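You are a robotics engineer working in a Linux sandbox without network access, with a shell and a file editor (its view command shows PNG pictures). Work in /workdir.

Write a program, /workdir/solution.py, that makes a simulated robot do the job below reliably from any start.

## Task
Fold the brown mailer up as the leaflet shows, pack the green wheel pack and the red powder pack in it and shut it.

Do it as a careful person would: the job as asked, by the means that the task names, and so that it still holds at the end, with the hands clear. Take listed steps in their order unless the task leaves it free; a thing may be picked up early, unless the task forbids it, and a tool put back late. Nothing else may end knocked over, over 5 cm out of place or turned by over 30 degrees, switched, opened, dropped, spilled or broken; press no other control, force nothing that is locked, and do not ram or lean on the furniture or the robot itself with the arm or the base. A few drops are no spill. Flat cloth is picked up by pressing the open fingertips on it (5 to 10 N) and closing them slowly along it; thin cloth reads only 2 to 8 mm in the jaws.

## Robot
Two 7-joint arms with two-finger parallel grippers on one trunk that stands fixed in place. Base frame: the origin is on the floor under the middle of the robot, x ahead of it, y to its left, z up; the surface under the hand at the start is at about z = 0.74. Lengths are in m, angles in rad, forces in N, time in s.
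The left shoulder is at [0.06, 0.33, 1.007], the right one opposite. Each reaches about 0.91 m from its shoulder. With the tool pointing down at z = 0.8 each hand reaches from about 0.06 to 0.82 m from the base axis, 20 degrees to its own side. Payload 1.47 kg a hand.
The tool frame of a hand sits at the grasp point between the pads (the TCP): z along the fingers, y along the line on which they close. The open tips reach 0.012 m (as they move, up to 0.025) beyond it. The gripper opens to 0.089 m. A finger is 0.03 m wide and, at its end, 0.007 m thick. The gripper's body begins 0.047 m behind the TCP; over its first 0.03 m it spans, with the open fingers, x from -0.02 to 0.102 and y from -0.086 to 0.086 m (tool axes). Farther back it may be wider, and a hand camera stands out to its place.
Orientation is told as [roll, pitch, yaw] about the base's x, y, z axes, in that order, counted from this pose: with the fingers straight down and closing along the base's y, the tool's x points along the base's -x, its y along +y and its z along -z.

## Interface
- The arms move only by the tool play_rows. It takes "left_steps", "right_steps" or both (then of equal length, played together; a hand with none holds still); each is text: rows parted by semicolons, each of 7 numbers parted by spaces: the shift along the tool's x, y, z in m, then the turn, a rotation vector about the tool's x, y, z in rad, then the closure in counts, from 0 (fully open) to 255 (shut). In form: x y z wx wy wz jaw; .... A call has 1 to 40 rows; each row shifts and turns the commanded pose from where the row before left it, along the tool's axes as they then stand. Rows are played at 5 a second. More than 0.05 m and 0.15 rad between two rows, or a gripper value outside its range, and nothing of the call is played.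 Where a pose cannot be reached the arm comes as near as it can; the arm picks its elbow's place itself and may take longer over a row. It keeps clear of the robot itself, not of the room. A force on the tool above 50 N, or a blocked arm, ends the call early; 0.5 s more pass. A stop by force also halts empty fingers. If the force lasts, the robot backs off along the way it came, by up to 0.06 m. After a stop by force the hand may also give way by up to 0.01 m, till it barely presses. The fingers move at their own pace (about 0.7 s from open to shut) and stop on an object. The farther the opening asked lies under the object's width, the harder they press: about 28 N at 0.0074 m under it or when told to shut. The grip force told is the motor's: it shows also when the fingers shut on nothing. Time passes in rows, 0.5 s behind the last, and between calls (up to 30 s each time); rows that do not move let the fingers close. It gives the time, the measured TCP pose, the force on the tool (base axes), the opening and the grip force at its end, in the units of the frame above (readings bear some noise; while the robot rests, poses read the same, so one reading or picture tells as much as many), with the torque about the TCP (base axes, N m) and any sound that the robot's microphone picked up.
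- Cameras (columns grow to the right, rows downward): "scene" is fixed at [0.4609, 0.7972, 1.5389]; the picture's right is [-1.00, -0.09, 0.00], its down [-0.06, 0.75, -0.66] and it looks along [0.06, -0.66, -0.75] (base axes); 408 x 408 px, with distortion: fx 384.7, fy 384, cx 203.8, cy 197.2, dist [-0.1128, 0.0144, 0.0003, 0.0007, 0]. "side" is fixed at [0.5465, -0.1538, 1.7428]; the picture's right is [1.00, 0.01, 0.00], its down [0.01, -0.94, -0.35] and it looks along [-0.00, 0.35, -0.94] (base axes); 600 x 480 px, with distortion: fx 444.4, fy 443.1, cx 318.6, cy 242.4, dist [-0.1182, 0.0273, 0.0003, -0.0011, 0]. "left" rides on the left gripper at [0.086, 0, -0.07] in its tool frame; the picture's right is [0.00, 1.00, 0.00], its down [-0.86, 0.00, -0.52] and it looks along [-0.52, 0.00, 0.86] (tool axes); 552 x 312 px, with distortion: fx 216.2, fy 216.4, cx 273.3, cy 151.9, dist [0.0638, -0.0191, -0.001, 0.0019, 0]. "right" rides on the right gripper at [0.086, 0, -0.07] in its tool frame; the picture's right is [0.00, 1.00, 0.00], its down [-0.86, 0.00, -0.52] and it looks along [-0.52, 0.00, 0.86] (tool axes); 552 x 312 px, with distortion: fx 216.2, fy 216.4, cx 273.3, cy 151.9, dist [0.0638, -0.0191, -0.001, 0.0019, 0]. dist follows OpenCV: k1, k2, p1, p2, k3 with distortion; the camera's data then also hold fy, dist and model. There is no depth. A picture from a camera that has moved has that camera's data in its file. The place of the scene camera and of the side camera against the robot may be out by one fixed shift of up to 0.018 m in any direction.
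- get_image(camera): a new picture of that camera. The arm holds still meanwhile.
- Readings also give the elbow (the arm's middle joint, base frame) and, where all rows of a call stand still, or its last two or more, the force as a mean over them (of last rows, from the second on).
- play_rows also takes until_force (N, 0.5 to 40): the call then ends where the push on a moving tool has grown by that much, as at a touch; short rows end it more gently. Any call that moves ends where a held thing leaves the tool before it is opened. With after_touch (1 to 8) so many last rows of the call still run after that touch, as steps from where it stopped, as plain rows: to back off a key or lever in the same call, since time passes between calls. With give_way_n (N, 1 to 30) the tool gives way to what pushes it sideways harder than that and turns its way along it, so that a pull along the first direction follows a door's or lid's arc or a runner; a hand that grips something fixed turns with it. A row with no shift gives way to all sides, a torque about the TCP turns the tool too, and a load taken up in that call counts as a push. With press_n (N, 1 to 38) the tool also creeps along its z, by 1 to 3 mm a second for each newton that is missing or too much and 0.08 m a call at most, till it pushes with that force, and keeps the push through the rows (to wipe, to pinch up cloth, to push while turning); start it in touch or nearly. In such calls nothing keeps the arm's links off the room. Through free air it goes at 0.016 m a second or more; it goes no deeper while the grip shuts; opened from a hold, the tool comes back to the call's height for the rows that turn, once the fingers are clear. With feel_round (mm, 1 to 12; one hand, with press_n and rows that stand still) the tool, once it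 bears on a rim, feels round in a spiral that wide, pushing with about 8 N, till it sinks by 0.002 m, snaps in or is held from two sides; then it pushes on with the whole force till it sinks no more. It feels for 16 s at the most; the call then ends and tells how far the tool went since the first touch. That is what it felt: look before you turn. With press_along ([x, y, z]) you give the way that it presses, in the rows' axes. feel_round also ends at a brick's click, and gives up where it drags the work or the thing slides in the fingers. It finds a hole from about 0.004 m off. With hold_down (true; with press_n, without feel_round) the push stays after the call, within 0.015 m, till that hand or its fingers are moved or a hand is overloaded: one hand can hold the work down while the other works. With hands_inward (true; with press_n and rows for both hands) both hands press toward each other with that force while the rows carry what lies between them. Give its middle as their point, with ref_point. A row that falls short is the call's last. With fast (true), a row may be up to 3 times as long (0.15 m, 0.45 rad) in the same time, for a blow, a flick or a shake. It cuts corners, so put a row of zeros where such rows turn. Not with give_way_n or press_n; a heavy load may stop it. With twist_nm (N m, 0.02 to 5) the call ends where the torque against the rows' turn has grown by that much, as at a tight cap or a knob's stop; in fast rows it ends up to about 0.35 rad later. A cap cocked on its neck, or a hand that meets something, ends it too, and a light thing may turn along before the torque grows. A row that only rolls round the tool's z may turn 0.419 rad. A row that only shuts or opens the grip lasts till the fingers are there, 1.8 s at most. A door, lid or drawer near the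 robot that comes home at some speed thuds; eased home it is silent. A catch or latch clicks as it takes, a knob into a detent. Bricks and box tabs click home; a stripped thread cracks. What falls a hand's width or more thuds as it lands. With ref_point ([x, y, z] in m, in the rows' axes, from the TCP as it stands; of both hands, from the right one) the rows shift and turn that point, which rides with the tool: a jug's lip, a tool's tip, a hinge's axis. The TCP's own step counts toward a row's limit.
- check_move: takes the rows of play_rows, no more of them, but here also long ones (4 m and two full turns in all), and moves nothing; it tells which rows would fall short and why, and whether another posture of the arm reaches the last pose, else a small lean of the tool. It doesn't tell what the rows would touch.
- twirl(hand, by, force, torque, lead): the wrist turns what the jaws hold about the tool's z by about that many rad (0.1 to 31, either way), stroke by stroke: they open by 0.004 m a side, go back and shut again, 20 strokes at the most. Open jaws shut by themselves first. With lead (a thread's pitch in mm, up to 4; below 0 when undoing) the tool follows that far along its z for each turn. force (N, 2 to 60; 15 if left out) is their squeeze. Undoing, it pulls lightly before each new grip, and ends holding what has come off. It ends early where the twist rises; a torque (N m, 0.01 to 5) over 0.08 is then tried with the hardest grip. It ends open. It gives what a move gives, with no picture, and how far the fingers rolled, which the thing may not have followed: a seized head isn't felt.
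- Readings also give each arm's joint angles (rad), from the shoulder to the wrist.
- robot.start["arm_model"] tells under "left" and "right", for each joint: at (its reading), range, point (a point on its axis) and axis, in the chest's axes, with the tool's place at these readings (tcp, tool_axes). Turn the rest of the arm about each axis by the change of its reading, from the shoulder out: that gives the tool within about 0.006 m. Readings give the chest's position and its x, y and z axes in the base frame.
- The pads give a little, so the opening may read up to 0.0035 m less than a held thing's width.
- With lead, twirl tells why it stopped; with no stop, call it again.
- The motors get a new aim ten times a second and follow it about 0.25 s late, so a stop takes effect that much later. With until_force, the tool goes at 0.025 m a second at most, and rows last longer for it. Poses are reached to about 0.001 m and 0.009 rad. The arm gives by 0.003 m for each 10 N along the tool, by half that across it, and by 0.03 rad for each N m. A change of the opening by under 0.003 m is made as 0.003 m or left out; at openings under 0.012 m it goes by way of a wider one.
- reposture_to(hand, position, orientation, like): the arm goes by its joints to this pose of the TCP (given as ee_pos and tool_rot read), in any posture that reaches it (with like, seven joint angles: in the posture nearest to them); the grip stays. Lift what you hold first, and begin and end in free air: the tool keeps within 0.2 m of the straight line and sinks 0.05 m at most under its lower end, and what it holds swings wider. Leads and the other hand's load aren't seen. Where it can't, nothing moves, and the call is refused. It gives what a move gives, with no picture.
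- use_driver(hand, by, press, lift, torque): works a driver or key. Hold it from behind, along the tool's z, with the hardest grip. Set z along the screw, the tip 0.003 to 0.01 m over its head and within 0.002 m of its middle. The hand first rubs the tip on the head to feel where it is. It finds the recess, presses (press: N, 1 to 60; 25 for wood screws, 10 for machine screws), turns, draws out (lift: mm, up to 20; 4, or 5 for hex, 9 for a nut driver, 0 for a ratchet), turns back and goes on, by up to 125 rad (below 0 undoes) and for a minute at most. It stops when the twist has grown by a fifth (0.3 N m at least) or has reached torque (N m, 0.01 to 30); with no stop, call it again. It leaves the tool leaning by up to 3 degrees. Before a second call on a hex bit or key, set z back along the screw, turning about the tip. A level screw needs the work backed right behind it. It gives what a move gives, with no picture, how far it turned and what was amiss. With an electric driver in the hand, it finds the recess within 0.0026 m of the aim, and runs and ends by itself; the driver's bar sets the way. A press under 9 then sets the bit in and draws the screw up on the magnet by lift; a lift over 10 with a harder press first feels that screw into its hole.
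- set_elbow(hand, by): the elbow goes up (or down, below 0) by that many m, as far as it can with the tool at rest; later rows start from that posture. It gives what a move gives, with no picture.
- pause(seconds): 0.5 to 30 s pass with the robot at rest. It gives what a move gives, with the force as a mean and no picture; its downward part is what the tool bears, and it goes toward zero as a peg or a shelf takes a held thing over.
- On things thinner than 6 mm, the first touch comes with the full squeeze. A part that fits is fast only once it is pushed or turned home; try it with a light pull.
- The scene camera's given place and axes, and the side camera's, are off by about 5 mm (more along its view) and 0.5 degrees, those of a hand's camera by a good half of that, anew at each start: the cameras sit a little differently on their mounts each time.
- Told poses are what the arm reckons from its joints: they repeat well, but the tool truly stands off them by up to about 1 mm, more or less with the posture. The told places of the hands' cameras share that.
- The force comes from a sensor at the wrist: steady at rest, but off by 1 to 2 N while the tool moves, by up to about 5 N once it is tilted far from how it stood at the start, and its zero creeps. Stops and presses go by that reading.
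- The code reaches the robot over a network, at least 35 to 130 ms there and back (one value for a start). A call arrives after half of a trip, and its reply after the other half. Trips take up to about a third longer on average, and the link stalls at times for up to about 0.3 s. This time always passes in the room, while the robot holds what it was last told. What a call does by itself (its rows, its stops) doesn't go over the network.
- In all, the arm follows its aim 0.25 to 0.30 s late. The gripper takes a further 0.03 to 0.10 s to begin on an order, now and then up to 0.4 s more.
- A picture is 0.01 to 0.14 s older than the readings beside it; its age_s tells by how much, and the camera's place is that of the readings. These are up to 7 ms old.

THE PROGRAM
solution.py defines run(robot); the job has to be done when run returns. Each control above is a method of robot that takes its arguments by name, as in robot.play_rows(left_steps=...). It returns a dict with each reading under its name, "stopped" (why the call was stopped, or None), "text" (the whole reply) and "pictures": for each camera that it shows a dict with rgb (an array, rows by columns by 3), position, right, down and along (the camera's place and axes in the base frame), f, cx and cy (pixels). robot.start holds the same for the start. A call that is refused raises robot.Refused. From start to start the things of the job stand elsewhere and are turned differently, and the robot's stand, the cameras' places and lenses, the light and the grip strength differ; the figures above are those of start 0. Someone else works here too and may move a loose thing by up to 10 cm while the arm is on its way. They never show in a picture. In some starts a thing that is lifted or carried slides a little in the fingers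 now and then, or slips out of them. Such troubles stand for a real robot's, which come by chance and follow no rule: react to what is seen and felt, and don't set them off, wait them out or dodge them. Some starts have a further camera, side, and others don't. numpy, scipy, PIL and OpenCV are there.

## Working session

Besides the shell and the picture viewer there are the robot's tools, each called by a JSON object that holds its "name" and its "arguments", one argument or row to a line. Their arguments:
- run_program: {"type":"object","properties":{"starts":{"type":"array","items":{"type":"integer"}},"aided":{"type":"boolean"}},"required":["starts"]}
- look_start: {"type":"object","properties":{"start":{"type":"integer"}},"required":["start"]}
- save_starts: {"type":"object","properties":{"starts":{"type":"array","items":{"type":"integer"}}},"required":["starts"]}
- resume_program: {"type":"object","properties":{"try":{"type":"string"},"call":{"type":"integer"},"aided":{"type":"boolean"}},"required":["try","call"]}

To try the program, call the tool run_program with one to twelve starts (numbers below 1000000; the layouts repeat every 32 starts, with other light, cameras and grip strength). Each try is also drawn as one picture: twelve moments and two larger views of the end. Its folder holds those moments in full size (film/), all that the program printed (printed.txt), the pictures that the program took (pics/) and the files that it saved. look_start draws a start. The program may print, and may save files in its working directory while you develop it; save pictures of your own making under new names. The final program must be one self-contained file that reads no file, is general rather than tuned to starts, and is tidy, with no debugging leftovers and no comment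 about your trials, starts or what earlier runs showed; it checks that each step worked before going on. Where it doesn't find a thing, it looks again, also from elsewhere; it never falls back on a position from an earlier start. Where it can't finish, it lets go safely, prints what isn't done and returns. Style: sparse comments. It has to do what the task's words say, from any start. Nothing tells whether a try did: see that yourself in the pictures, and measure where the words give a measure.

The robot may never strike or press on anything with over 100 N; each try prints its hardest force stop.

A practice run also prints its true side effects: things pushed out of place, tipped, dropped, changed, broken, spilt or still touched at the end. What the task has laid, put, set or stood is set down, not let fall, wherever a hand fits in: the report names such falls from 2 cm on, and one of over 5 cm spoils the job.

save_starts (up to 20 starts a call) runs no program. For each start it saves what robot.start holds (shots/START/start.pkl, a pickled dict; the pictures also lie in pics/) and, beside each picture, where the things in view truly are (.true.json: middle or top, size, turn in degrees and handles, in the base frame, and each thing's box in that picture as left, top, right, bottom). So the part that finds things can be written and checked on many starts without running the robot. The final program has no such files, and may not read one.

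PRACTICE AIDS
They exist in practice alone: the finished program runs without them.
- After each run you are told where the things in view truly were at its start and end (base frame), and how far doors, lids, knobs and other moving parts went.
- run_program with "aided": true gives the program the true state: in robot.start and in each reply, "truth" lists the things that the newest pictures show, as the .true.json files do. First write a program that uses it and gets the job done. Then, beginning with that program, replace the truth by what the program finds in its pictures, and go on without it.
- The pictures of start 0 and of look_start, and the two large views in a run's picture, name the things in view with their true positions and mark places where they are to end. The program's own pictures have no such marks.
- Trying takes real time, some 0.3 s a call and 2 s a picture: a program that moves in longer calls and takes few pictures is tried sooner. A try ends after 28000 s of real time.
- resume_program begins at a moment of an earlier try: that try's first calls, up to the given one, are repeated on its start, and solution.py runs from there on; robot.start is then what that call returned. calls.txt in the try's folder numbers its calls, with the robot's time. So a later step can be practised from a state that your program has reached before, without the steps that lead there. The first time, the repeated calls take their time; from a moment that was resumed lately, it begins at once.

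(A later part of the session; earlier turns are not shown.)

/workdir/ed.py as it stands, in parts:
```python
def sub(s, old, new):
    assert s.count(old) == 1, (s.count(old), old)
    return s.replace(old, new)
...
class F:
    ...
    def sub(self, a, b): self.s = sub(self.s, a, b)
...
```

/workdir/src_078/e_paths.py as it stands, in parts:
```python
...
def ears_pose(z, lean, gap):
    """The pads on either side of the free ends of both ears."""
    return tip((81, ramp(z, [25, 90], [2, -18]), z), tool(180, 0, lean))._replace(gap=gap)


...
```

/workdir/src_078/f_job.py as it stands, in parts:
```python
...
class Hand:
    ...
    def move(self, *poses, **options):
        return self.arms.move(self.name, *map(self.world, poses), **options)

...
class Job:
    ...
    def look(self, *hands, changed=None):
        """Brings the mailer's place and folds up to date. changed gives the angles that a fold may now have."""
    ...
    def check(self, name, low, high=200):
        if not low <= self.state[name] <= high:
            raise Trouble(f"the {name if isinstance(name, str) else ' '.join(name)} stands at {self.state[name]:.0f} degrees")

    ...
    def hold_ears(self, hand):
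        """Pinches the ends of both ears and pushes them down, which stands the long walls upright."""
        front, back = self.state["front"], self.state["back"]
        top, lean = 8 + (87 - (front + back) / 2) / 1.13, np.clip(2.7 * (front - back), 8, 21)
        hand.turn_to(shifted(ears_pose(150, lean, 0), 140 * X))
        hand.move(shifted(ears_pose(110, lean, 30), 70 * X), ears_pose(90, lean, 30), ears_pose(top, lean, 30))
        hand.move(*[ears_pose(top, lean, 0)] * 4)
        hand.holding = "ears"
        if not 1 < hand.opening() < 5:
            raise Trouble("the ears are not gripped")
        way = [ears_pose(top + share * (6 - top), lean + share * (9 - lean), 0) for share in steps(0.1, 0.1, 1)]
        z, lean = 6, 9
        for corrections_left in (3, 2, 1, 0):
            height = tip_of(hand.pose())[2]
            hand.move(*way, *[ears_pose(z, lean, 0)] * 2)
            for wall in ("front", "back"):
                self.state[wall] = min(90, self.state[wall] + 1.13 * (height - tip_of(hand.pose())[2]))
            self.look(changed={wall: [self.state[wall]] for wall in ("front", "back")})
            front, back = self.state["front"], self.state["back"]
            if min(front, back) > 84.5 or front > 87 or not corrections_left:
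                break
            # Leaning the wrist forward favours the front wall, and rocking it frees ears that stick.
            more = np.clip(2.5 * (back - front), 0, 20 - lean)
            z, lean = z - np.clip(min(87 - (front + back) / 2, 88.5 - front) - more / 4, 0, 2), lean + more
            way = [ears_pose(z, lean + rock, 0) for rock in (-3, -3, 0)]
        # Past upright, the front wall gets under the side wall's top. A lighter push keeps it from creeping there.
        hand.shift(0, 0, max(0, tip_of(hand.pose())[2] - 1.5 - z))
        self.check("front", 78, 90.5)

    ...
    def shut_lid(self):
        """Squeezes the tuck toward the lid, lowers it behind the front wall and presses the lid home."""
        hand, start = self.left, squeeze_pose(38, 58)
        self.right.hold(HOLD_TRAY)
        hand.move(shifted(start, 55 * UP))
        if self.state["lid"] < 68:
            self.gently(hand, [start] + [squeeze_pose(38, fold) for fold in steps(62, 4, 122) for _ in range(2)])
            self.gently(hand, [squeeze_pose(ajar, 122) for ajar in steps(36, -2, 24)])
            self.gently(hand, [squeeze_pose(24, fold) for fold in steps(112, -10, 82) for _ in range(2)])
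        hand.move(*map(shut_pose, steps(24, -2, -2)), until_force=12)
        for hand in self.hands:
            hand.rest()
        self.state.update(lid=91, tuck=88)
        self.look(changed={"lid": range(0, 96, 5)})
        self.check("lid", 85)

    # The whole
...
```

```bash
cd /workdir && cat src/d_vision.py src/e_paths.py
```

```text
# ---------------------------------------------------------------- seeing

CARD_TINT = 0.39        # log(red / blue) of the card against the table


def arm_solids(pose, elbow):
    """Convex pieces that cover a hand and its forearm."""
    tip, half = reach(pose.gap), pose.gap / 2
    parts = [cuboid((-75, 40), (-50, 50), (-150, -68))]
    for s in (-1, 1):
        parts.append(cuboid((-16, 16), (s * half, s * (half + 11)), (tip + 1, tip - 36)))
        parts.append(np.vstack([cuboid((-20, 20), (s * half, s * (half + 18)), (tip - 36,)),
                                cuboid((-20, 20), (s * half / 2, s * (half + 28)), (tip - 61,))]))
        parts.append(cuboid((-20, 20), (0, s * (half + 36)), (tip - 66, -70)))
    parts += [cuboid((-55, 55), (-55, 55), (z, z - 60)) for z in (-150, -210, -270)]
    parts.append(cuboid((37, 106), (-23, 23), (-150, -53)))
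    parts = [points @ pose.R.T + pose.p for points in parts]
    return parts + [c + cuboid(*[(-60, 60)] * 3) for c in np.linspace(pose.p - 300 * pose.R[:, 2], elbow, 6)]


class View:
    """A picture of a hand's camera, sorted into card, not card and unknown."""

    def __init__(self, picture, hand, hidden, table_colour=None):
        self.hand = hand
        self.p = np.array(picture["position"]) * 1000
        self.R = np.column_stack([picture[axis] for axis in ("right", "down", "along")])
        self.f, self.c = vec(picture["f"], picture.get("fy", picture["f"])), vec(picture["cx"], picture["cy"])
        self.shape = picture["rgb"].shape[:2]
        K = np.array([[self.f[0], 0, self.c[0]], [0, self.f[1], self.c[1]], [0, 0, 1]])
        rgb = cv2.undistort(np.float32(picture["rgb"]), K, np.array(picture.get("dist", np.zeros(5))))
        rgb = cv2.GaussianBlur(rgb, (0, 0), 0.6) + 1
        self.free = self.draw([s for s in hidden if self.depth(s).min() > 20], defaultdict(float)) == 0
        self.free = cv2.erode(np.uint8(self.free & (rgb.max(2) > 12)), np.ones((7, 7)), borderValue=0) > 0

        rows, columns = np.indices(self.shape)
        self.ground = self.on_plane(np.dstack([columns, rows]), TABLE, defaultdict(float))
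        x, y = self.ground[..., 0], self.ground[..., 1]
        self.over_table = (x > 405) & (x < 780) & (abs(y) < 530)
        colour = np.log(rgb[..., :2] / rgb[..., 1:])
        self.table_colour = self.plain_colour(colour, rgb) if table_colour is None else table_colour
        red, yellow = np.moveaxis(colour - self.table_colour, 2, 0)
        self.brightness = np.log(rgb.mean(2))
        self.hue = 0.6 * red - 0.4 * yellow
        self.card = np.float32(np.clip((red + yellow) / CARD_TINT, 0, 1))
        self.bare = np.float32(rgb[..., 2] - rgb[..., 0] * np.exp(-CARD_TINT - self.table_colour.sum()))
        self.known = self.free & (abs(self.hue) < 0.09) & (rgb.max(2) > 35)
        self.evidence = np.where(self.card > 0.6, self.over_table, -1. * (self.card < 0.4)) * self.known

    def plain_colour(self, colour, rgb):
        """The table's colour: the commonest one that is not the card's."""
        sample = colour[self.free & self.over_table & (rgb.max(2) > 50)]
        tint = sample.sum(1)
        table = tint < np.percentile(tint, 25) + CARD_TINT / 3
        return np.median(sample[table], 0)

    def axes(self, state):
        error = vec(*(state[self.hand, i] for i in range(6)))
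        return self.p + self.R @ error[:3], self.R @ rot(error[3:], 1)

    def depth(self, points):
        return (points - self.p) @ self.R[:, 2]

    def project(self, points, state):
        p, R = self.axes(state)
        q = (points - p) @ R
        return q[..., :2] / np.maximum(q[..., 2:], 15) * self.f + self.c

    def on_plane(self, pixels, z, state):
        p, R = self.axes(state)
        rays = ((pixels - self.c) / self.f) @ R[:, :2].T + R[:, 2]
        return p + rays * (z - p[2]) / np.minimum(rays[..., 2:], -1e-3)

    def draw(self, pieces, state, scale=1):
        mask = np.zeros((self.shape[0] * scale, self.shape[1] * scale), np.uint8)
        for points in pieces:
            pixels = (self.project(points, state) + .5) * scale - .5
            cv2.fillConvexPoly(mask, cv2.convexHull(np.int32(np.round(pixels * 8))), 1, shift=3)
        return mask

    def lookup(self, image, pixels, scale=1):
        u, v = np.moveaxis(np.int32((pixels + .5) * scale + 1), -1, 0)
        return np.pad(image, 1)[np.clip(v, 0, image.shape[0] + 1), np.clip(u, 0, image.shape[1] + 1)]

    def edges(self, state, span):
        """The rim points on the model's outline, their normals, and how far off the card's edge is seen."""
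        pixels = self.project(rim_points(state), state)
        normals = (self.project(rim_points(state, 1), state) - pixels) @ [[0, 1], [-1, 0]]
        normals /= np.linalg.norm(normals, axis=1, keepdims=True) + 1e-9
        mask = self.draw(solids(state), state, 3)
        normals[self.lookup(mask, pixels + 0.7 * normals, 3) > 0] *= -1
        inside = [self.lookup(mask, pixels + d * normals, 3) > 0 for d in (-2.5, -1, 0.7, 2, 3.5)]
        chosen = np.flatnonzero(inside[0] & inside[1] & ~np.any(inside[2:], 0) & self.lookup(self.known, pixels))
        if not len(chosen):
            return chosen, normals[chosen], np.zeros(0)
        steps = np.arange(-span - 3, span + 3.1, .5)
        lines = np.float32(pixels[chosen, None] + steps[:, None] * normals[chosen, None])
        known = self.lookup(self.known, lines)
        card, bare = (sliding_window_view(np.where(known, cv2.remap(image, lines, None, cv2.INTER_LINEAR), np.nan), 13, 1)
                      for image in (self.card, self.bare))
        inner, outer = bare[..., :2].mean(2), bare[..., -2:].mean(2)
        offsets = steps[6:-6] + (6.5 - 13 * (bare.mean(2) - inner) / np.maximum(outer - inner, 1)) / 2
        drop = card[..., :3].mean(2) - card[..., -3:].mean(2)
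        fits = (drop > 0.55) & (abs(offsets - steps[6:-6]) < 0.3)
        nearest = np.where(fits, abs(offsets), np.inf).argmin(1)
        rows = np.arange(len(chosen))
        return chosen, normals[chosen], np.where(fits[rows, nearest], offsets[rows, nearest], np.nan)


def fit(views, state, spreads, spans=(16, 10, 6, 4, 3, 3)):
    """Moves the values named in spreads until the model's outline lies on the card's edges."""
    keys, prior, state = list(spreads), state, state.copy()
    stiffness = np.diag([spreads[k] ** -2. for k in keys])
    for span in spans:
        trials = [defaultdict(float, {**state, k: state[k] + 0.1}) for k in keys]
        here, moved = rim_points(state), [rim_points(trial) for trial in trials]
        rows, gaps = [], []
        for view in views:
            chosen, normals, offsets = view.edges(state, span)
            seen = np.isfinite(offsets)
            chosen, base = chosen[seen], view.project(here[chosen[seen]], state)
            rows.append(np.column_stack([((view.project(points[chosen], trial) - base) * normals[seen]).sum(1) / 0.1
                                         for points, trial in zip(moved, trials)]))
            gaps.append(offsets[seen])
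        J, gaps = np.vstack(rows), np.concatenate(gaps)
        pull = stiffness @ [prior[k] - state[k] for k in keys]
        step = np.zeros(len(keys))
        for _ in range(5):
            weighted = J.T / (1 + ((gaps - J @ step) / (span / 4)) ** 2) ** 2 / 2
            step = np.linalg.solve(weighted @ J + stiffness, weighted @ gaps + pull)
        for k, change in zip(keys, step):
            state[k] += change
    return state


def agreement(views, state):
    """The share of the model's outline that lies on an edge, and how many points of it do."""
    offsets = np.concatenate([view.edges(state, 3)[2] for view in views])
    good = int((abs(offsets) < 1.5).sum())
    return good / max(1, len(offsets)), good


def coverage(views, state):
    return sum(view.evidence[view.draw(solids(state), state) > 0].sum() for view in views)


def scan(views, state, name, angles):
    """The fold that covers most card and least table; of equals, the one nearest to that expected."""
    return max(angles, key=lambda a: coverage(views, defaultdict(float, {**state, name: a})) - abs(a - state[name]))


def search(views, state, centre, radius, turn):
    """Places round centre at which the model falls on card, best first."""
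    level = defaultdict(float, {**state, "x": 0, "y": 0, "yaw": 0})
    points = np.vstack([(s - s.mean(0)) * k + s.mean(0) for s in solids(level) for k in (.85, .4)])[::2]
    rng = np.random.default_rng(0)
    places = centre + rng.uniform(-1, 1, (12000, 3)) * (radius, radius, turn)
    for spread in (12, 6, 3, 0):
        x, y, c, s = places[:, :1], places[:, 1:2], cs(places[:, 2:]), sn(places[:, 2:])
        world = np.dstack([x + c * points[:, 0] - s * points[:, 1], y + s * points[:, 0] + c * points[:, 1],
                           np.broadcast_to(points[:, 2], (len(places), len(points)))])
        score = sum(view.lookup(view.evidence, view.project(world, state)).sum(1) for view in views)
        best = []
        for place in places[np.argsort(-score)[:1500]]:
            if len(best) < 8 and all(norm((place - b) * (1, 1, 2)) > 40 for b in best):
                best.append(place)
        places = np.repeat(best, 150, 0) + rng.normal(0, 1, (150 * len(best), 3)) * (spread, spread, spread / 2)
    return [defaultdict(float, {**state, "x": x, "y": y, "yaw": wrap(yaw)}) for x, y, yaw in best[:3]]


Pack = namedtuple("Pack", "name length width height hue")
PACKS = {"right": Pack("red powder pack", 72, 42, 18, 0.2), "left": Pack("green wheel pack", 80, 48, 20, -0.13)}


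def find_pack(view, state, pack):
    """Where a pack lies, from its coloured sides and the band and print on its top, and how many pixels tell so."""
    x, y = view.ground[..., 0], view.ground[..., 1]
    colour = np.float32(view.hue / pack.hue * (view.free & (view.card > 0.2) & (x > 250) & (x < 800) & (abs(y) < 620)))
    colour = cv2.morphologyEx(cv2.morphologyEx(colour, cv2.MORPH_OPEN, np.ones((2, 2))), cv2.MORPH_CLOSE, np.ones((5, 5)))
    count, _, stats, centres = cv2.connectedComponentsWithStats(np.uint8(colour > 1))
    contrast = cv2.morphologyEx(view.brightness, cv2.MORPH_GRADIENT, np.ones((5, 5)))
    evidence = np.float32(np.dstack([np.clip(2 * colour - 1, -1, 1), np.minimum(contrast, 0.5)]) * view.free[..., None])
    padded = np.pad(evidence, ((60, 60), (60, 60), (0, 0)))
    length, width = (-pack.length / 2, pack.length / 2), (-pack.width / 2, pack.width / 2)
    shapes = cuboid(length, width, (0, pack.height)), cuboid(length, (width[0] + 11.5, width[1]), (pack.height,))

    def drawn(guess):
        """The coloured and the printed part."""
        place = Place(*guess)
        whole, printed = (view.draw([points @ place.R.T + place.o], state) for points in shapes)
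        return np.dstack([whole > printed, printed > 0])

    def score(guess):
        return evidence[drawn(guess)].sum()

    def matched(pixel, yaw):
        for _ in range(2):
            template = np.float32(drawn((*view.on_plane(pixel, TABLE + pack.height, state)[:2], yaw)))
            pixel = pixel + cv2.minMaxLoc(cv2.matchTemplate(padded, template, cv2.TM_CCORR))[3] - 60
        return vec(*view.on_plane(pixel, TABLE + pack.height, state)[:2], yaw)

    def improved(guess):
        for step in (4, 2, 1):
            for _ in range(8):
                better = max([guess, *(guess + step * d for d in np.vstack([np.eye(3), -np.eye(3)]))], key=score)
                if better is guess:
                    break
                guess = better
        return guess

    blobs = 1 + np.argsort(-stats[1:count, cv2.CC_STAT_AREA])[:2]
    guesses = [matched(centres[blob], yaw) for blob in blobs for yaw in range(0, 360, 15)]
    for guess in sorted(map(improved, sorted(guesses, key=score)[-4:]), key=score, reverse=True):
        coloured = evidence[drawn(guess)[..., 0], 0]
        if coloured.sum() > max(25, 0.3 * len(coloured)):
            return Place(*guess), coloured.sum()
    return None, 0


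# ---------------------------------------------------------------- paths
# They are told for the right hand in the mailer's frame; the left hand mirrors them.

def tool(camera, out=0, forward=0):
    """Tool axes. The camera stands behind (0), inside (90), in front (180) or outside (-90); the wrist leans."""
    return rot(X, forward) @ rot(Y, out) @ facing((-sn(camera), cs(camera), 0))


def tip(point, R, gap=0, offset=(0, 0, 0)):
    """The pose that puts the middle of the fingertips, or a point offset from it, at point."""
    return Pose(vec(*point) - R @ (vec(*offset) + (0, 0, reach(gap))), R, gap)


def tip_of(pose, offset=(0, 0, 0)):
    return pose.p + pose.R @ (vec(*offset) + (0, 0, reach(pose.gap)))


def steps(*marks):
    """Values from mark to mark: first, step, next mark, step, ..., last."""
    spans = zip(marks[::2], marks[1::2], marks[2::2])
    return [v for a, step, b in spans for v in np.arange(a, b - step / 100, step)] + [marks[-1]]


REST = tip((130, -20, 190), tool(-90, 4))
ASIDE = (270, -20, 170)

Hold = namedtuple("Hold", "point R gap force")
HOLD_MIDDLE = Hold((5, 15, 3), tool(-90, 18, -5), 0, 22)
HOLD_FLAP = Hold((170, 0, 3), tool(-90, 10), 64, 20)
HOLD_FLOOR = Hold((35, 0, 3), tool(-90, 6), 0, 20)
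HOLD_WALL = Hold((87, -8, 65), tool(-90, 8, 3), 0, 18)
HOLD_TRAY = Hold((94, 0, 63), tool(-90, 22), 0, 22)


def pad(outward, point, lean, roll=0, yaw=0, along=0, up=0):
    """The outer finger's pad of the open hand at a panel's edge, which faces outward."""
    edge = np.cross(UP, outward)
    R = rot(UP, -yaw) @ rot(edge, lean) @ rot(outward, -roll) @ facing(edge)
    return tip(point, R, 50, (-along, 25, -up))


def pry_path(outward, edge, length, top):
    """One corner of the pad lifts the edge by friction, then the other corner gets under it."""
    def arc(z):
        return z * UP - outward * (length - np.sqrt(length ** 2 - z ** 2))

    way = [pad(outward, edge + arc(z), ramp(z, [2, 13], [6, 16]), ramp(z, [2, 13], [0, 18]), 5, 14)
           for z in steps(1.3, 1.3, 13)]
    way += [pad(outward, edge + arc(13), 16, 18, yaw, 14) for yaw in (3.3, 1.5)]
    low = tip_of(way[-1], (14, 25, -6)) - arc(9)
    way += [pad(outward, low + arc(9), 16, 18, yaw, -14, 6) for yaw in (-0.7, -3)]
    return way + [pad(outward, low + arc(z), ramp(z, [9, 20], [16, 30]), ramp(z, [12, top], [18, 6]), -3, -14, 6)
                  for z in np.arange(10.4, top + 0.1, 1.45)]


def on_panel(crease, outward, angle, distance):
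    """A point of the outer face of a panel that is folded up by angle."""
    return (outward * (crease + distance * cs(angle) + 1.5 * sn(angle))
            + UP * (1.5 + distance * sn(angle) - 1.5 * cs(angle)))


def front_pose(angle):
    across = X * ramp(angle, [30, 90], [43, 58])
    if angle <= 60:
        return pad(-Y, across + on_panel(54, -Y, angle, 62.7), 30, up=ramp(angle, [30, 45], [6, 9]))
    return pad(-Y, across + on_panel(54, -Y, angle, 53.7), 30)


def flap_pose(angle):
    if angle <= 60:
        return pad(X, on_panel(83.3, X, angle, 130), 30, up=ramp(angle, [15, 40], [6, 13]))
    return pad(X, on_panel(83.3, X, angle, 117), 30)


WING_NORMAL = vec(0.34, 0.94, 0) / norm((0.34, 0.94))
WING_CORNER = (-15, -5.5, 0)
WING_EDGE = vec(78.7, 212.9, 0.6)


def wing_tool(yaw, back=0, roll=0):
    return rot(UP, yaw) @ rot(np.cross(UP, WING_NORMAL), back) @ rot(WING_NORMAL, roll) @ facing(WING_NORMAL)


def wing_edge_pose(edge, wall, lid, R, below=0, into=0):
    """A fingertip's corner at the wing's far edge, with the back wall and the lid folded by these angles."""
    x, y, z = edge
    return tip((x, 54 + 63 * cs(wall) + (y - 117) * cs(wall + lid) - into,
                z + 63 * sn(wall) + (y - 117) * sn(wall + lid) - below), R, 0, WING_CORNER)


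def back_pose(edge, wall, lid, below=None, into=None):
    angle = wall + lid
    R = wing_tool(ramp(angle, [30, 70], [-4, 15]), ramp(angle, [40, 90], [15, 5]), 32)
    return wing_edge_pose(edge, wall, lid, R, ramp(angle, [50, 90], [0, 8]) if below is None else below,
                          ramp(angle, [16, 30], [0.7, 0]) if into is None else into)


def behind(point, normal, R):
    """The shut fingers' inner edge pushing on a face with that normal."""
    return tip(point, R, 0, (-15, -6 * np.clip(4 * normal @ R[:, 1], -1, 1), 0))


def ear_pose(end, wall, angle, clear=0):
    """end is 1 for the back ear and -1 for the front ear; wall is the fold of the wall that it hangs on."""
    if end > 0:
        R = tool(-90, ramp(angle, [66, 102], [35, 21]), ramp(angle, [10, 55, 100, 144], [0, 28, 28, 22]))
    else:
        R = tool(-90, 18, ramp(angle, [60, 120], [0, -6]))
    upward, inward = vec(0, end * cs(wall), sn(wall)), vec(0, -end * sn(wall), cs(wall))
    along, normal = X * cs(angle) + inward * sn(angle), X * sn(angle) - inward * cs(angle)
    return behind(vec(80, end * 54, 1.5) + upward * ramp(angle, [30, 100], [24 + 2 * end, 17])
                  + along * ramp(angle, [60, 100, 140], [34, 36, 38]) + normal * (1.5 + clear), normal, R)


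def lead(x, z, out, gap, yaw=0):
    """The inner finger's pad at the side wall, the other finger outside it."""
    return tip((x, -12, z), tool(180 + yaw, out, 7), gap, (0, gap / 2, 0))


def upright_pose(angle):
    return lead(92.3 + 132 * cs(angle), ramp(angle, [30, 60, 80, 90], [56, 104, 114, 113]), 8, 66,
                ramp(angle, [40, 80], [-22, 0]))


def roll_pose(angle):
    """The inner finger rolls the inner wall over the outer one, which the other finger backs."""
    distance = ramp(angle, [0, 60, 90, 135, 158, 180], [42, 52, 55, 53, 58, 51])
    x = 83.3 - 6.7 * sn(angle / 2) - distance * sn(angle) + 1.5 * cs(angle) + ramp(angle, [80, 100], [6, 0])
    z = (64.5 + 6.7 * cs(angle / 2) + distance * cs(angle) + 1.5 * sn(angle)
         + ramp(angle, [0, 60, 120, 180], [0, 2, 2, 0]))
    gap = ramp(angle, [90, 150, 160, 180], [4, 6, 5, -1]) + 86 - x if angle >= 90 else 66
    return lead(x, z, ramp(angle, [105, 155, 160, 180], [9, -7, -7, 3]), gap)


def curled_pose(angle, gap, clear=0):
    """The outer finger raises a side wall that has sprung back; the inner one stays over its inner wall."""
    return tip(on_panel(83.3, X, angle, 58) + (clear, -12, 0), tool(180 + ramp(angle, [50, 90], [-20, -8]), 16, 4), gap, (0, -gap / 2, 0))


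def ears_pose(z, lean, gap):
    """The pads on either side of the free ends of both ears."""
    return tip((81, ramp(z, [25, 90], [2, -18]), z), tool(180, 0, lean))._replace(gap=gap)


PACK_LEAN = 15


def put_pose(pack, z, gap, aside=0):
    """Over the hand's half of the tray; the wrist leans in, so that the knuckles clear the side wall."""
    point = ramp(z, [30, 100], [31, 20]) + aside, ramp(z, [20, 60, 100], [3, -3, -15]), z
    return tip(point, tool(180, -16, PACK_LEAN), pack.width)._replace(gap=gap)


def pinch_pose(z, gap, y=-54):
    return tip((32, y, z), tool(-90, 18))._replace(gap=gap)


def wing_pose(angle, clear=0):
    R = tool(-90, ramp(angle, [30, 100], [25, 15]), ramp(angle, [10, 55, 110, 156], [0, 14, 14, 25]))
    along, normal = vec(cs(angle), -sn(angle), 0), vec(sn(angle), cs(angle), 0)
    crease = vec(72, ramp(angle, [0, 24, 90, 150], [56, 50, 53, 60]), 114)
    return behind(crease + 42 * along + normal * (1.5 + clear), normal, R)


def on_lid(ajar, distance):
    """(y, z) of a point on the outside of the lid, which stands ajar by that angle."""
    return vec(54 - distance * cs(ajar) + 1.5 * sn(ajar), 64.5 + distance * sn(ajar) + 1.5 * cs(ajar))


def on_tuck(ajar, fold, distance):
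    a = ajar - fold
    return vec(54 - 105 * cs(ajar) - distance * cs(a) + 1.5 * sn(a), 64.5 + 105 * sn(ajar) + distance * sn(a) + 1.5 * cs(a))


def heel(point, lean=0):
    """The back edge of the shut fingertips at (y, z)."""
    return tip((8, *point), tool(0, 8, lean), 0, (15, 0, 0))


def tuck_edge_pose(fold):
    ajar = ramp(fold, [44, 64, 78, 88, 98, 115, 132], [3, 11, 20, 30, 39, 44, 48])
    return heel(on_tuck(ajar, fold, 57) - (0, 10), ramp(fold, [90, 132], [0, 10]))


def astride(front, back):
    """One fingertip at each of two points (y, z)."""
    d = back - front
    return tip((5, *front), tool(-90, 18, np.degrees(np.arctan2(d[1], d[0]))), norm(d), (15, norm(d) / 2, 0))


def squeeze_pose(ajar, fold):
    return astride(on_tuck(ajar, fold, 34), on_lid(ajar, 70))


def shut_pose(ajar):
    return astride(on_lid(ajar, 70) + (-66, ramp(ajar, [0, 24], [4, -12])), on_lid(ajar, 70))
```

```bash
cd /workdir && cat src/dbg.py; cat b.sh; cat ears.py; cat sm.py; ./ears.py 078
```

```text
# ================================================================ debug tail (development only)
import builtins, os, pickle, sys, time, traceback
np.set_printoptions(precision=1, suppress=True, linewidth=220)
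_log = open("log.txt", "w") if os.path.exists(".link") else None
def log(*a):
    builtins.print(*a, file=_log, flush=True)
def print(*a):
    builtins.print(*a); log("!!", *a)
    if sys.exc_info()[0]: log("!!   at " + " > ".join("%s:%d" % (f.name, f.lineno) for f in traceback.extract_tb(sys.exc_info()[2])[1:]))

NAMES = {"front wall": "front", "back wall": "back", "lid": "lid", "tuck flap": "tuck"}
for _h in HANDS:
    NAMES.update({f"{_h} front ear": (_h, "front ear"), f"{_h} back ear": (_h, "back ear"), f"{_h} outer wall": (_h, "outer"),
                  f"{_h} wall top": (_h, "top"), f"{_h} inner wall": (_h, "inner"), f"{_h} lid wing": (_h, "wing")})
def short(k):
    return k[0].upper() if isinstance(k, str) else k[0][0] + "".join(w[0] for w in k[1].split())

def true_state(things):
    T = {t["name"].replace("brown mailer ", ""): t for t in things}
    if "brown mailer" not in T: return {}
    m = T["brown mailer"]; out = {NAMES[k]: t["now"] for k, t in T.items() if k in NAMES}
    pts = [((0, 0), m["centre"][:2])]
    for k, t in T.items():
        k = NAMES.get(k)
        if k in ("front", "back") or k and k[1] == "outer": pts.append((PANELS[k].crease[:2], t["pivot"][:2]))
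        elif k and k[1] in ("top", "inner") and t["pivot"][2] < .7425: pts.append((PANELS[k].crease[:2], t["pivot"][:2]))
    a, b = np.array([p[0] for p in pts], float), np.array([p[1] for p in pts]) * 1000
    da, db = a - a.mean(0), b - b.mean(0); w = 80. ** 2
    yaw = np.degrees(np.arctan2((da[:, 0] * db[:, 1] - da[:, 1] * db[:, 0]).sum() + w * sn(m["yaw"]), (da * db).sum() + w * cs(m["yaw"])))
    o = b.mean(0) - rot(UP, yaw)[:2, :2] @ a.mean(0)
    if "lid" in T and "back" not in out:
        d = Place(*o, yaw).local(np.array(T["lid"]["pivot"]) * 1000); out["back"] = np.degrees(np.arctan2(d[2] - 1.5, d[1] - 54))
    return dict(out, x=o[0], y=o[1], yaw=yaw, tilt=m["tilt"])

class Spy:
    """counts calls, keeps the newest truth"""
    def __init__(self, robot, calls=0):
        self.r, self.calls, self.start, self.Refused = robot, calls, robot.start, robot.Refused
        self.things = robot.start.get("truth", []); self.reply = robot.start; self.pics = []
    def __getattr__(self, name):
        def call(**k):
            self.calls += 1
            try: r = getattr(self.r, name)(**k)
            except self.r.Refused as e: log("  REFUSED", name, str(e)[:300]); raise
            self.reply = r; self.things = r.get("truth", self.things)
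            extra = [l[:160] for l in r["text"].split("\n") if not l.startswith(("t:", "left_", "right_", "chest", "stops so far", "hardest press", "picture", "left joints", "right joints")) and "as much as was asked" not in l and l.strip()]
            if extra and name != "get_image": log("  >> c%d" % self.calls, extra)
            if name == "get_image": self.pics.append((self.calls, k["camera"], r))
            return r
        return call


def tips(job, hands=None):
    out = ""
    for h in hands or job.hands:
        out += " %s%s F%s" % (h.name[0], tip_of(h.pose()), h.mirror @ job.box.R.T @ job.arms.force(h.name))
        if .5 < h.opening() < 87: out += " w%.1f" % h.opening()
        if h.name == "right": out += " E%d J%d/%d" % (job.arms.elbow("right")[1], *57.3 * np.array(job.arms.reply["right_joint angles"][5:7]))
    return out

def true_text(spy, job):
    T = true_state(spy.things)
    if not T: return "-"
    e = job.box.local(vec(T["x"], T["y"], TABLE))
    return "e(%.1f %.1f %.1f)%s " % (-e[0], -e[1], wrap(job.state["yaw"] - T["yaw"]), " TILT%d" % T["tilt"] if T["tilt"] > 1 else "") + " ".join(
        "%s%.0f" % (short(k), T[k]) for k in PANELS if k in T and abs(T[k]) > 1.5)

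def pack_text(spy, job):
    return " ".join("%s%s y%.0f%s" % (t["name"][0], job.box.local(np.array(t["centre"]) * 1000), wrap(t["yaw"] - job.box.yaw), " TILT%d" % t["tilt"] if t["tilt"] > 2 else "") for t in spy.things if "pack" in t["name"])

ALL_VIEWS = []
def instrument(job, spy, looks):
    job.all = []; survey = job.survey; finder = globals()["find_pack"]
    def survey2():
        try: survey()
        finally: log(" S c%d %s | %s | %s" % (spy.calls, " ".join("%.2f/%d" % agreement([v], job.state) for v in job.all), true_text(spy, job), pack_text(spy, job)))
    def finder2(view, state, pack):
        place, score = finder(view, state, pack); T = [t for t in view.record["truth"] or [] if t["name"] == pack.name]
        if T and (place or view.p[2] < 930): log(" P c%d %s %s true(%.0f %.0f %.0f y%.0f t%.0f)" % (view.record["call"], pack.name[0], "e(%.0f %.0f %.0f) s%d" % (*(place.o - 1000 * np.array(T[0]["centre"]))[:2], wrap(place.yaw - T[0]["yaw"]), score) if place else "none", *1000 * np.array(T[0]["centre"]), T[0]["yaw"], T[0]["tilt"]))
        return place, score
    job.survey = survey2; globals()["find_pack"] = finder2
    look, view, play = job.look, job.view, job.arms.play
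    def view2(name):
        v = view(name); c, _, r = spy.pics[-1]
        v.record = dict(call=c, hand=name, pic=r["pictures"][name], truth=r.get("truth"), colour=v.table_colour,
                        hidden=[p for h in HANDS for p in arm_solids(job.arms.pose(h), job.arms.elbow(h))]); job.seen.append(v)
        v.record["state"] = dict(job.state); ALL_VIEWS.append(v.record); job.all.append(v); del job.all[:-8]
        return v
    def look2(*hands, **k):
        before = job.state.copy(); job.seen = []
        try: return look(*hands, **k)
        finally:
            views = job.seen; T = true_state(spy.things)
            looks.append(dict(before=dict(before), after=dict(job.state), views=[v.record for v in views], args=k))
            est = " ".join("%s%.0f%s" % (short(n), job.state[n], "/%.0f" % T[n] if n in T else "") for n in PANELS
                           if n in (k.get("changed") or {}) or (n in T and abs(job.state[n] - T[n]) > 4) or (n in ("front", "back") and job.state[n] > 5))
            log(" L%d c%d t%.0f %s ag%.2f/%d at(%.0f %.0f %.0f) %s | %s" % (len(looks) - 1, spy.calls, job.arms.reply["t"], "".join(v.hand[0] for v in views), *agreement(views, job.state),
                job.state["x"], job.state["y"], job.state["yaw"], true_text(spy, job).split(")")[0] + ")" + (" TILT" if T.get("tilt", 0) > 1 else ""), est))
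    def play2(ways, *a, **k):
        try: return play(ways, *a, **k)
        finally: log("   . c%d t%.0f n%d%s%s | %s" % (spy.calls, job.arms.reply["t"], max(len(w) for w in ways.values()), " STOP" if job.arms.reply["stopped"] else "", tips(job), true_text(spy, job)))
    swing = job.arms.swing
    def swing2(hand, *a, **k):
        try: return swing(hand, *a, **k)
        finally:
            if hand == "right": log("   . c%d t%.0f swing%s" % (spy.calls, job.arms.reply["t"], tips(job, [job.right])))
    job.arms.swing = swing2
    job.seen = []; job.look, job.view, job.arms.play = look2, view2, play2

def snapshot(job):
    return dict(clicks=job.arms.clicks, state=dict(job.state), colours=job.colours, packs={h: p and (*p.o[:2], p.yaw) for h, p in job.packs.items()}, aim={h: tuple(a) for h, a in job.arms.aim.items()},
                holding=[next((k for k, v in globals().items() if k.startswith("HOLD_") and v is h.holding), h.holding) for h in job.hands], reply={k: v for k, v in job.arms.reply.items() if k != "pictures"})

def debug_run(robot, resume=None, last=99, retry=False):
    """resume: (run folder, step index)"""
    first = 0; spy = Spy(robot); start = robot.start
    if resume:
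        first = resume[1]; saved = pickle.load(open(f"/workdir/runs/{resume[0]}/job{first}.pkl", "rb"))
        start = spy.start = saved["start"]; spy.calls = saved["calls"]
    job = Job(spy); looks = []
    if resume:
        job.state.update(saved["state"]); job.colours = saved["colours"]; job.packs = {h: p and Place(*p) for h, p in saved["packs"].items()}
        job.arms.aim = {h: Pose(*a) for h, a in saved["aim"].items()}; job.arms.reply = saved["reply"]; job.arms.clicks = saved.get("clicks", 0)
        for h, k in zip(job.hands, saved["holding"]): h.holding = globals().get(k, k) if k else None
    instrument(job, spy, looks); summary = "done"
    try:
        for i, (name, step, folds) in list(enumerate(job.plan()))[first:last + 1]:
            pickle.dump(dict(snapshot(job), start={k: v for k, v in start.items() if k != "pictures"}, calls=spy.calls), open(f"job{i}.pkl", "wb"))
            log("== %d %s c%d t%.0f %s" % (i, name, spy.calls, job.arms.reply["t"], pack_text(spy, job)))
            if not retry: step()
            elif not job.do(name, step, folds): raise Trouble("given up")
        pickle.dump(dict(snapshot(job), start={k: v for k, v in start.items() if k != "pictures"}, calls=spy.calls), open(f"job{i + 1}.pkl", "wb"))
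    except Exception as e:
        summary = "FAIL %d %s: %s" % (i, name, str(e)[:200])
        log("".join(traceback.format_tb(e.__traceback__)[1:-1]) if isinstance(e, Trouble) else traceback.format_exc())
        spy.get_image(camera="scene")
    log("== END c%d t%.0f %s | %s %s" % (spy.calls, job.arms.reply["t"], summary, true_text(spy, job), pack_text(spy, job)))
    pickle.dump(looks, open("looks.pkl", "wb")); pickle.dump([r for r in ALL_VIEWS if not any(r is v for l in looks for v in l["views"])], open("views.pkl", "wb"))


def mid(robot, run, index, call, body, gaps=None):
    """runs body(job) from any call of a run, with the place taken from the truth"""
    def step(job):
        job.robot.calls = call; job.arms.reply = robot.start
        job.arms.aim = {h: job.arms.pose(h) for h in HANDS}
        for h, g in (gaps or {}).items(): job.arms.aim[h] = job.arms.aim[h]._replace(gap=g)
        job.state.update({k: v for k, v in true_state(robot.start["truth"]).items() if k != "tilt"})
        body(job)
    plan = Job.plan
    Job.plan = lambda job: (plan(job) + [None] * 3)[:index] + [("experiment", lambda: step(job), None)]
    debug_run(robot, resume=(run, index))

def note(job, tag, *keys):
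    T = true_state(job.robot.things)
    log("T %s c%d%s | %s" % (tag, job.robot.calls, tips(job), " ".join("%s%.1f" % (short(k), T[k]) for k in PANELS if k in T and short(k) in keys)))
#!/bin/bash
# b.sh "args of debug_run"
cd /workdir; cat src/[a-g]_*.py src/dbg.py > solution.py; printf "\n\ndef run(robot):\n    debug_run(robot, $1)\n" >> solution.py; python3 -c "import solution"
#!/usr/bin/env python3
import sys, glob, re
for d in sorted(glob.glob(f"/workdir/runs/{sys.argv[1]}*/")):
    t = open(d + "log.txt").read()
    if "== 8 " not in t: continue
    t = t[t.index("== 8 "):]; t = t[:t.index("== 9 ")] if "== 9 " in t else t
    out = []; done = False
    for l in t.split("\n"):
        m = re.match(r" L\d+ .*\| F(\d+)(/\d+)? B(\d+)(/\d+)?", l)
        if m and not done: out.append("[%s%s %s%s]" % tuple(g or "" for g in m.groups()))
        m = re.match(r"   \. c\d+ t\d+ n(\d+) .*?l\[ *(\S+) +(\S+) +(\S+?) *\] F\[.* (\S+?) *\] w[23]\.\d r\[ *(\S+).*\| .*?\)(.*)", l)
        if m and not done:
            fb = re.findall(r"\b[FB](\d+)", m[7]); out.append("n%s z%s f%s %s" % (m[1], m[4], m[5], "/".join(fb)))
            if int(m[1]) > 30: done = True
        if l.startswith("!! C"): out.append("FAIL\n     ")
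    print(d.split("_")[-1][:-1], " ".join(out))
#!/usr/bin/env python3
"""sm.py run-prefix : short summary of the logs"""
import sys, glob, re
for d in sorted(glob.glob(f"/workdir/runs/{sys.argv[1]}*/")):
    try: L = open(d + "log.txt").read().split("\n")
    except FileNotFoundError: print(d, "no log"); continue
    errs = [(max(abs(float(v)) for v in m.group(3).split()[:2]), abs(float(m.group(3).split()[2])), float(m.group(2)), m.group(1)) for l in L for m in [re.match(r" (L\d+) .* ag([\d.]+)/.* e\(([^)]*)\)", l)] if m]
    print("##", d.split("/")[-2], "clicks", sum(l.count("click") for l in L), *(["xy%.1f@%s yaw%.1f@%s ag%.2f@%s" % (max(errs)[0], max(errs)[3], max(errs, key=lambda e: e[1])[1], max(errs, key=lambda e: e[1])[3], min(errs, key=lambda e: e[2])[2], min(errs, key=lambda e: e[2])[3])] if errs else []))
    for l in L:
        if l.startswith(("== END", "  REFUSED", "!!")) or l.startswith("  >>") and "held thing" not in l and "click" not in l and "push" not in l: print("  ", l[:230])
start0 [76 74/74] n4 z18.6 f-0.8 75/74 n12 z12.6 f10.9 82/80 [83/82 80/80] n5 z7.8 f4.3 88/86 [89/88 86/86] n1 z7.9 f1.2 88/86 n1 z7.7 f3. 88/86 n36 z7.5 f2.6 88/86
start10 [77 73/74] n4 z18.9 f-0.1 76/73 n12 z10.7 f8.5 85/82 [85/85 82/82] n5 z6.5 f4.8 90/88 [91/90 87/88] n1 z6.5 f2.3 90/88 FAIL
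      n1 z6.2 f2.3 90/88 [80 78/78] [80 78/78] n4 z15. f0. 79/78 n12 z11.9 f9.1 83/82 [83/83 81/82] n5 z7.2 f3.1 88/87 [89/88 87/87] n1 z7. f3.4 88/87 n1 z7. f2.3 88/87 n36 z6.8 f2.5 89/88
start11 [76 74/74] n4 z18.8 f0. 74/74 n12 z14.1 f14. 80/79 [81/80 79/79] n5 z8.5 f6.7 87/86 [88/87 85/86] n1 z8.5 f2. 87/86 n1 z8.5 f3.9 87/86 n36 z8.3 f3.2 87/86
start12 [77 71/73] n4 z19.8 f-0.2 76/73 n12 z12.9 f11.5 83/81 [83/83 80/81] n5 z7.6 f5.3 89/87 [90/89 86/87] n1 z7.5 f1.6 89/87 n1 z7.4 f3.5 89/87 n36 z7.2 f3.1 89/88
start13 [76 76/75] n4 z18.5 f0.4 75/75 n12 z12.3 f11. 83/81 [84/83 82/81] n5 z6.6 f4.7 89/88 [90/89 89/88] n1 z6.6 f3.3 89/88 n1 z6.5 f4.3 89/88 n36 z6.5 f3.4 90/88
start14 [78 74/74] n4 z18.3 f2.4 76/74 n12 z11. f9.4 84/82 [85/84 82/82] n5 z5.9 f4.3 90/89 [91/90 89/89] n1 z5.9 f4.1 90/89 FAIL
      n1 z5.9 f3.9 90/89 [81 78/78] [81 78/78] n4 z14.3 f0. 80/78 n12 z11.1 f9.3 84/82 [84/84 81/82] n5 z6. f3.5 90/88 [91/90 88/88] n1 z6. f3.5 90/88 FAIL
      n1 z6. f3.3 90/88 [81 78/78] [81 78/78] n4 z14.8 f0.3 79/78 n12 z11.3 f9.6 84/82 [85/84 81/82] n5 z5.8 f4.1 90/88 [91/90 88/88] n1 z5.8 f4. 90/88 FAIL
      n1 z5.8 f3.8 90/88 [81 78/79] [81 78/79] n4 z15.3 f-0.3 79/78 n12 z11.2 f9.5 84/82 [85/84 82/82] n5 z6.5 f4.5 90/88 [90/90 87/88] n1 z6.6 f2.9 90/88 n1 z6.5 f5.2 90/88 n36 z6.1 f3.7 90/88
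start15 [78 73/74] n4 z18. f0.1 77/74 n12 z11.2 f9.1 83/81 [84/83 80/81] n5 z6.6 f3.9 89/87 [90/89 86/87] n1 z6.6 f2.9 89/87 n1 z6.4 f2.8 89/87 n36 z6.2 f2.9 89/87
start17 [76 73/73] n4 z19.3 f0.9 75/74 n12 z11.6 f10.4 84/82 [85/84 81/82] n5 z6.8 f5. 90/87 [91/90 87/87] n1 z6.8 f3.5 90/87 FAIL
      n1 z6.8 f3.9 90/87 [79 78/79] [79 78/79] n4 z15.8 f1.5 78/78 n12 z11.8 f10.3 83/82 [84/83 82/82] n5 z7.5 f5. 88/87 [89/88 87/87] n1 z7.5 f3. 88/87 n1 z7.5 f3.5 88/87 n36 z7.3 f3.3 88/88
start2 [76 72/72] n4 z19.4 f-0.2 74/72 n12 z13.1 f12.8 82/79 [83/82 79/79] n5 z6.8 f5.5 89/86 [90/89 86/86] n1 z6.8 f4.2 89/86 n1 z6.8 f5.8 89/86 n36 z6.5 f3.4 90/87
start7 [77 72/73] n4 z19. f-0.1 76/72 n12 z13.3 f12.8 81/79 [82/81 78/79] n5 z7.7 f5.8 88/86 [89/88 85/86] n1 z8. f3. 88/86 n1 z8. f4. 88/86 n36 z7.6 f4.4 88/86
start8 [78 73/74] n4 z18.6 f-0.2 77/74 n12 z13.3 f11. 82/80 [82/82 79/80] n5 z7.7 f5.9 88/87 [89/88 86/87] n1 z7.7 f2.1 88/87 n1 z7.5 f3.5 89/87 n36 z7.4 f3.3 89/87
start9 [77 72/72] n4 z19.4 f-0.2 76/72 n12 z14.8 f14.5 80/77 [80/80 77/77] n5 z9.1 f7.8 86/84 [87/86 84/84] n5 z6.2 f6.1 90/88 [91/90 87/88] n1 z6.2 f1.9 90/88 FAIL
      n1 z6. f2.4 90/88 [80 78/79] [80 78/79] n4 z15.3 f-0.4 79/78 n12 z13. f13.8 82/80 [82/82 80/80] n5 z7.7 f6.5 88/87 [89/88 86/87] n1 z7.7 f2.3 88/87 n1 z7.9 f4.5 88/87 n36 z7.5 f3.8 88/87
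```

```bash
cd /workdir && cat ed.py && python3 - <<'E'
from ed import F
with F('f_job.py') as f:
    f.sub("""            hand.move(*way, *[ears_pose(z, lean, 0)] * 2)
""","""            # Rocking the wrist frees ears that stick.
            hand.move(*way, *(ears_pose(z, lean + rock, 0) for rock in (-3, -3, 0, 0, 0)))
""")
    f.sub("""            # Leaning the wrist forward favours the front wall, and rocking it frees ears that stick.
""","""            # Leaning the wrist forward favours the front wall.
""")
    f.sub("""            z, lean = z - np.clip(min(87 - (front + back) / 2, 88.5 - front) - more / 4, 0, 2), lean + more
            way = [ears_pose(z, lean + rock, 0) for rock in (-3, -3, 0)]
""","""            z, lean, way = z - np.clip(min(87 - (front + back) / 2, 88.5 - front) / 1.13 - more / 4, 0, 1.5), lean + more, []
""")
    f.sub("""self.check("front", 78, 90.5)""","""self.check("front", 78, 91.3)""")
    f.sub("""        self.state.update(lid=91, tuck=88)
        self.look(changed={"lid": range(0, 96, 5)})
""","""        self.state.update(lid=91, tuck=88)
        self.look()
        self.look(changed={"lid": range(0, 96, 5)})
""")
E
cat lt.py; sed -n '/def hold_ears/,/def release_ears/p' src/f_job.py
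```

```text
def sub(s, old, new):
    assert s.count(old) == 1, (s.count(old), old)
    return s.replace(old, new)
def between(s, a, b, new):
    assert s.count(a) >= 1, a
    i = s.index(a); j = s.index(b, i) if b else len(s)
    return s[:i] + new + s[j:]
class F:
    def __init__(self, name): self.name = '/workdir/src/' + name
    def __enter__(self): self.s = open(self.name).read(); return self
    def sub(self, a, b): self.s = sub(self.s, a, b)
    def between(self, a, b, new): self.s = between(self.s, a, b, new)
    def __exit__(self, t, *a):
        if t is None: open(self.name, 'w').write(self.s)
# offline replay of the looks that scan a fold
import sys, glob, pickle, time
from collections import defaultdict
for f in ('a_base','b_arms','c_model','d_vision','e_paths','f_job'): exec(open(f'/workdir/src/{f}.py').read())
src=open('/workdir/src/dbg.py').read(); exec(src[src.index('NAMES = {'):src.index('class Spy')])
def mk(r): return View(r['pic'], r['hand'], r['hidden'], r['colour'])
class J: refined = Job.refined
def looks(prefix):
    for d in sorted(glob.glob(f'/workdir/runs/{prefix}*/')):
        for i, l in enumerate(pickle.load(open(d+'looks.pkl','rb'))): yield d.split('_')[-1][:-1], i, l
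if __name__ == '__main__':
  for d, i, l in looks('078'):
    ch = l['args'].get('changed') or {}
    if 'lid' not in ch or 'back' in ch or 'tuck' in ch: continue
    views = [mk(r) for r in l['views']]; T = true_state(l['views'][-1]['truth'])
    s0 = defaultdict(float, l['before']); s1 = J().refined(views, s0, ch); s2 = J().refined(views, s1, ch)
    sp = J().refined(views, s0, {}); s3 = J().refined(views, sp, ch)
    print(d, i, '%.0f' % T['lid'], *('%.0f(%d)' % (s['lid'], agreement(views, s)[1]) for s in (s1, s2, sp, s3)), [int(coverage(views, defaultdict(float, {**sp, 'lid': a})) - coverage(views, sp)) for a in (60, 70, 75, 80, 85, 90, 95)])
    def hold_ears(self, hand):
        """Pinches the ends of both ears and pushes them down, which stands the long walls upright."""
        front, back = self.state["front"], self.state["back"]
        top, lean = 8 + (87 - (front + back) / 2) / 1.13, np.clip(2.7 * (front - back), 8, 21)
        hand.turn_to(shifted(ears_pose(150, lean, 0), 140 * X))
        hand.move(shifted(ears_pose(110, lean, 30), 70 * X), ears_pose(90, lean, 30), ears_pose(top, lean, 30))
        hand.move(*[ears_pose(top, lean, 0)] * 4)
        hand.holding = "ears"
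        if not 1 < hand.opening() < 5:
            raise Trouble("the ears are not gripped")
        way = [ears_pose(top + share * (6 - top), lean + share * (9 - lean), 0) for share in steps(0.1, 0.1, 1)]
        z, lean = 6, 9
        for corrections_left in (3, 2, 1, 0):
            height = tip_of(hand.pose())[2]
            # Rocking the wrist frees ears that stick.
            hand.move(*way, *(ears_pose(z, lean + rock, 0) for rock in (-3, -3, 0, 0, 0)))
            for wall in ("front", "back"):
                self.state[wall] = min(90, self.state[wall] + 1.13 * (height - tip_of(hand.pose())[2]))
            self.look(changed={wall: [self.state[wall]] for wall in ("front", "back")})
            front, back = self.state["front"], self.state["back"]
            if min(front, back) > 84.5 or front > 87 or not corrections_left:
                break
            # Leaning the wrist forward favours the front wall.
            more = np.clip(2.5 * (back - front), 0, 20 - lean)
            z, lean, way = z - np.clip(min(87 - (front + back) / 2, 88.5 - front) / 1.13 - more / 4, 0, 1.5), lean + more, []
        # Past upright, the front wall gets under the side wall's top. A lighter push keeps it from creeping there.
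        hand.shift(0, 0, max(0, tip_of(hand.pose())[2] - 1.5 - z))
        self.check("front", 78, 91.3)

    def release_ears(self, hand):
```

```bash
cd /workdir && cat > final.sh <<'E'
#!/bin/bash
cd /workdir; cat src/[a-g]_*.py > solution.py; python3 -c "import solution"; wc -l solution.py; grep -n "open(\|truth\|pickle" solution.py
E
chmod +x final.sh; ./final.sh
```

```text
1469 solution.py
```

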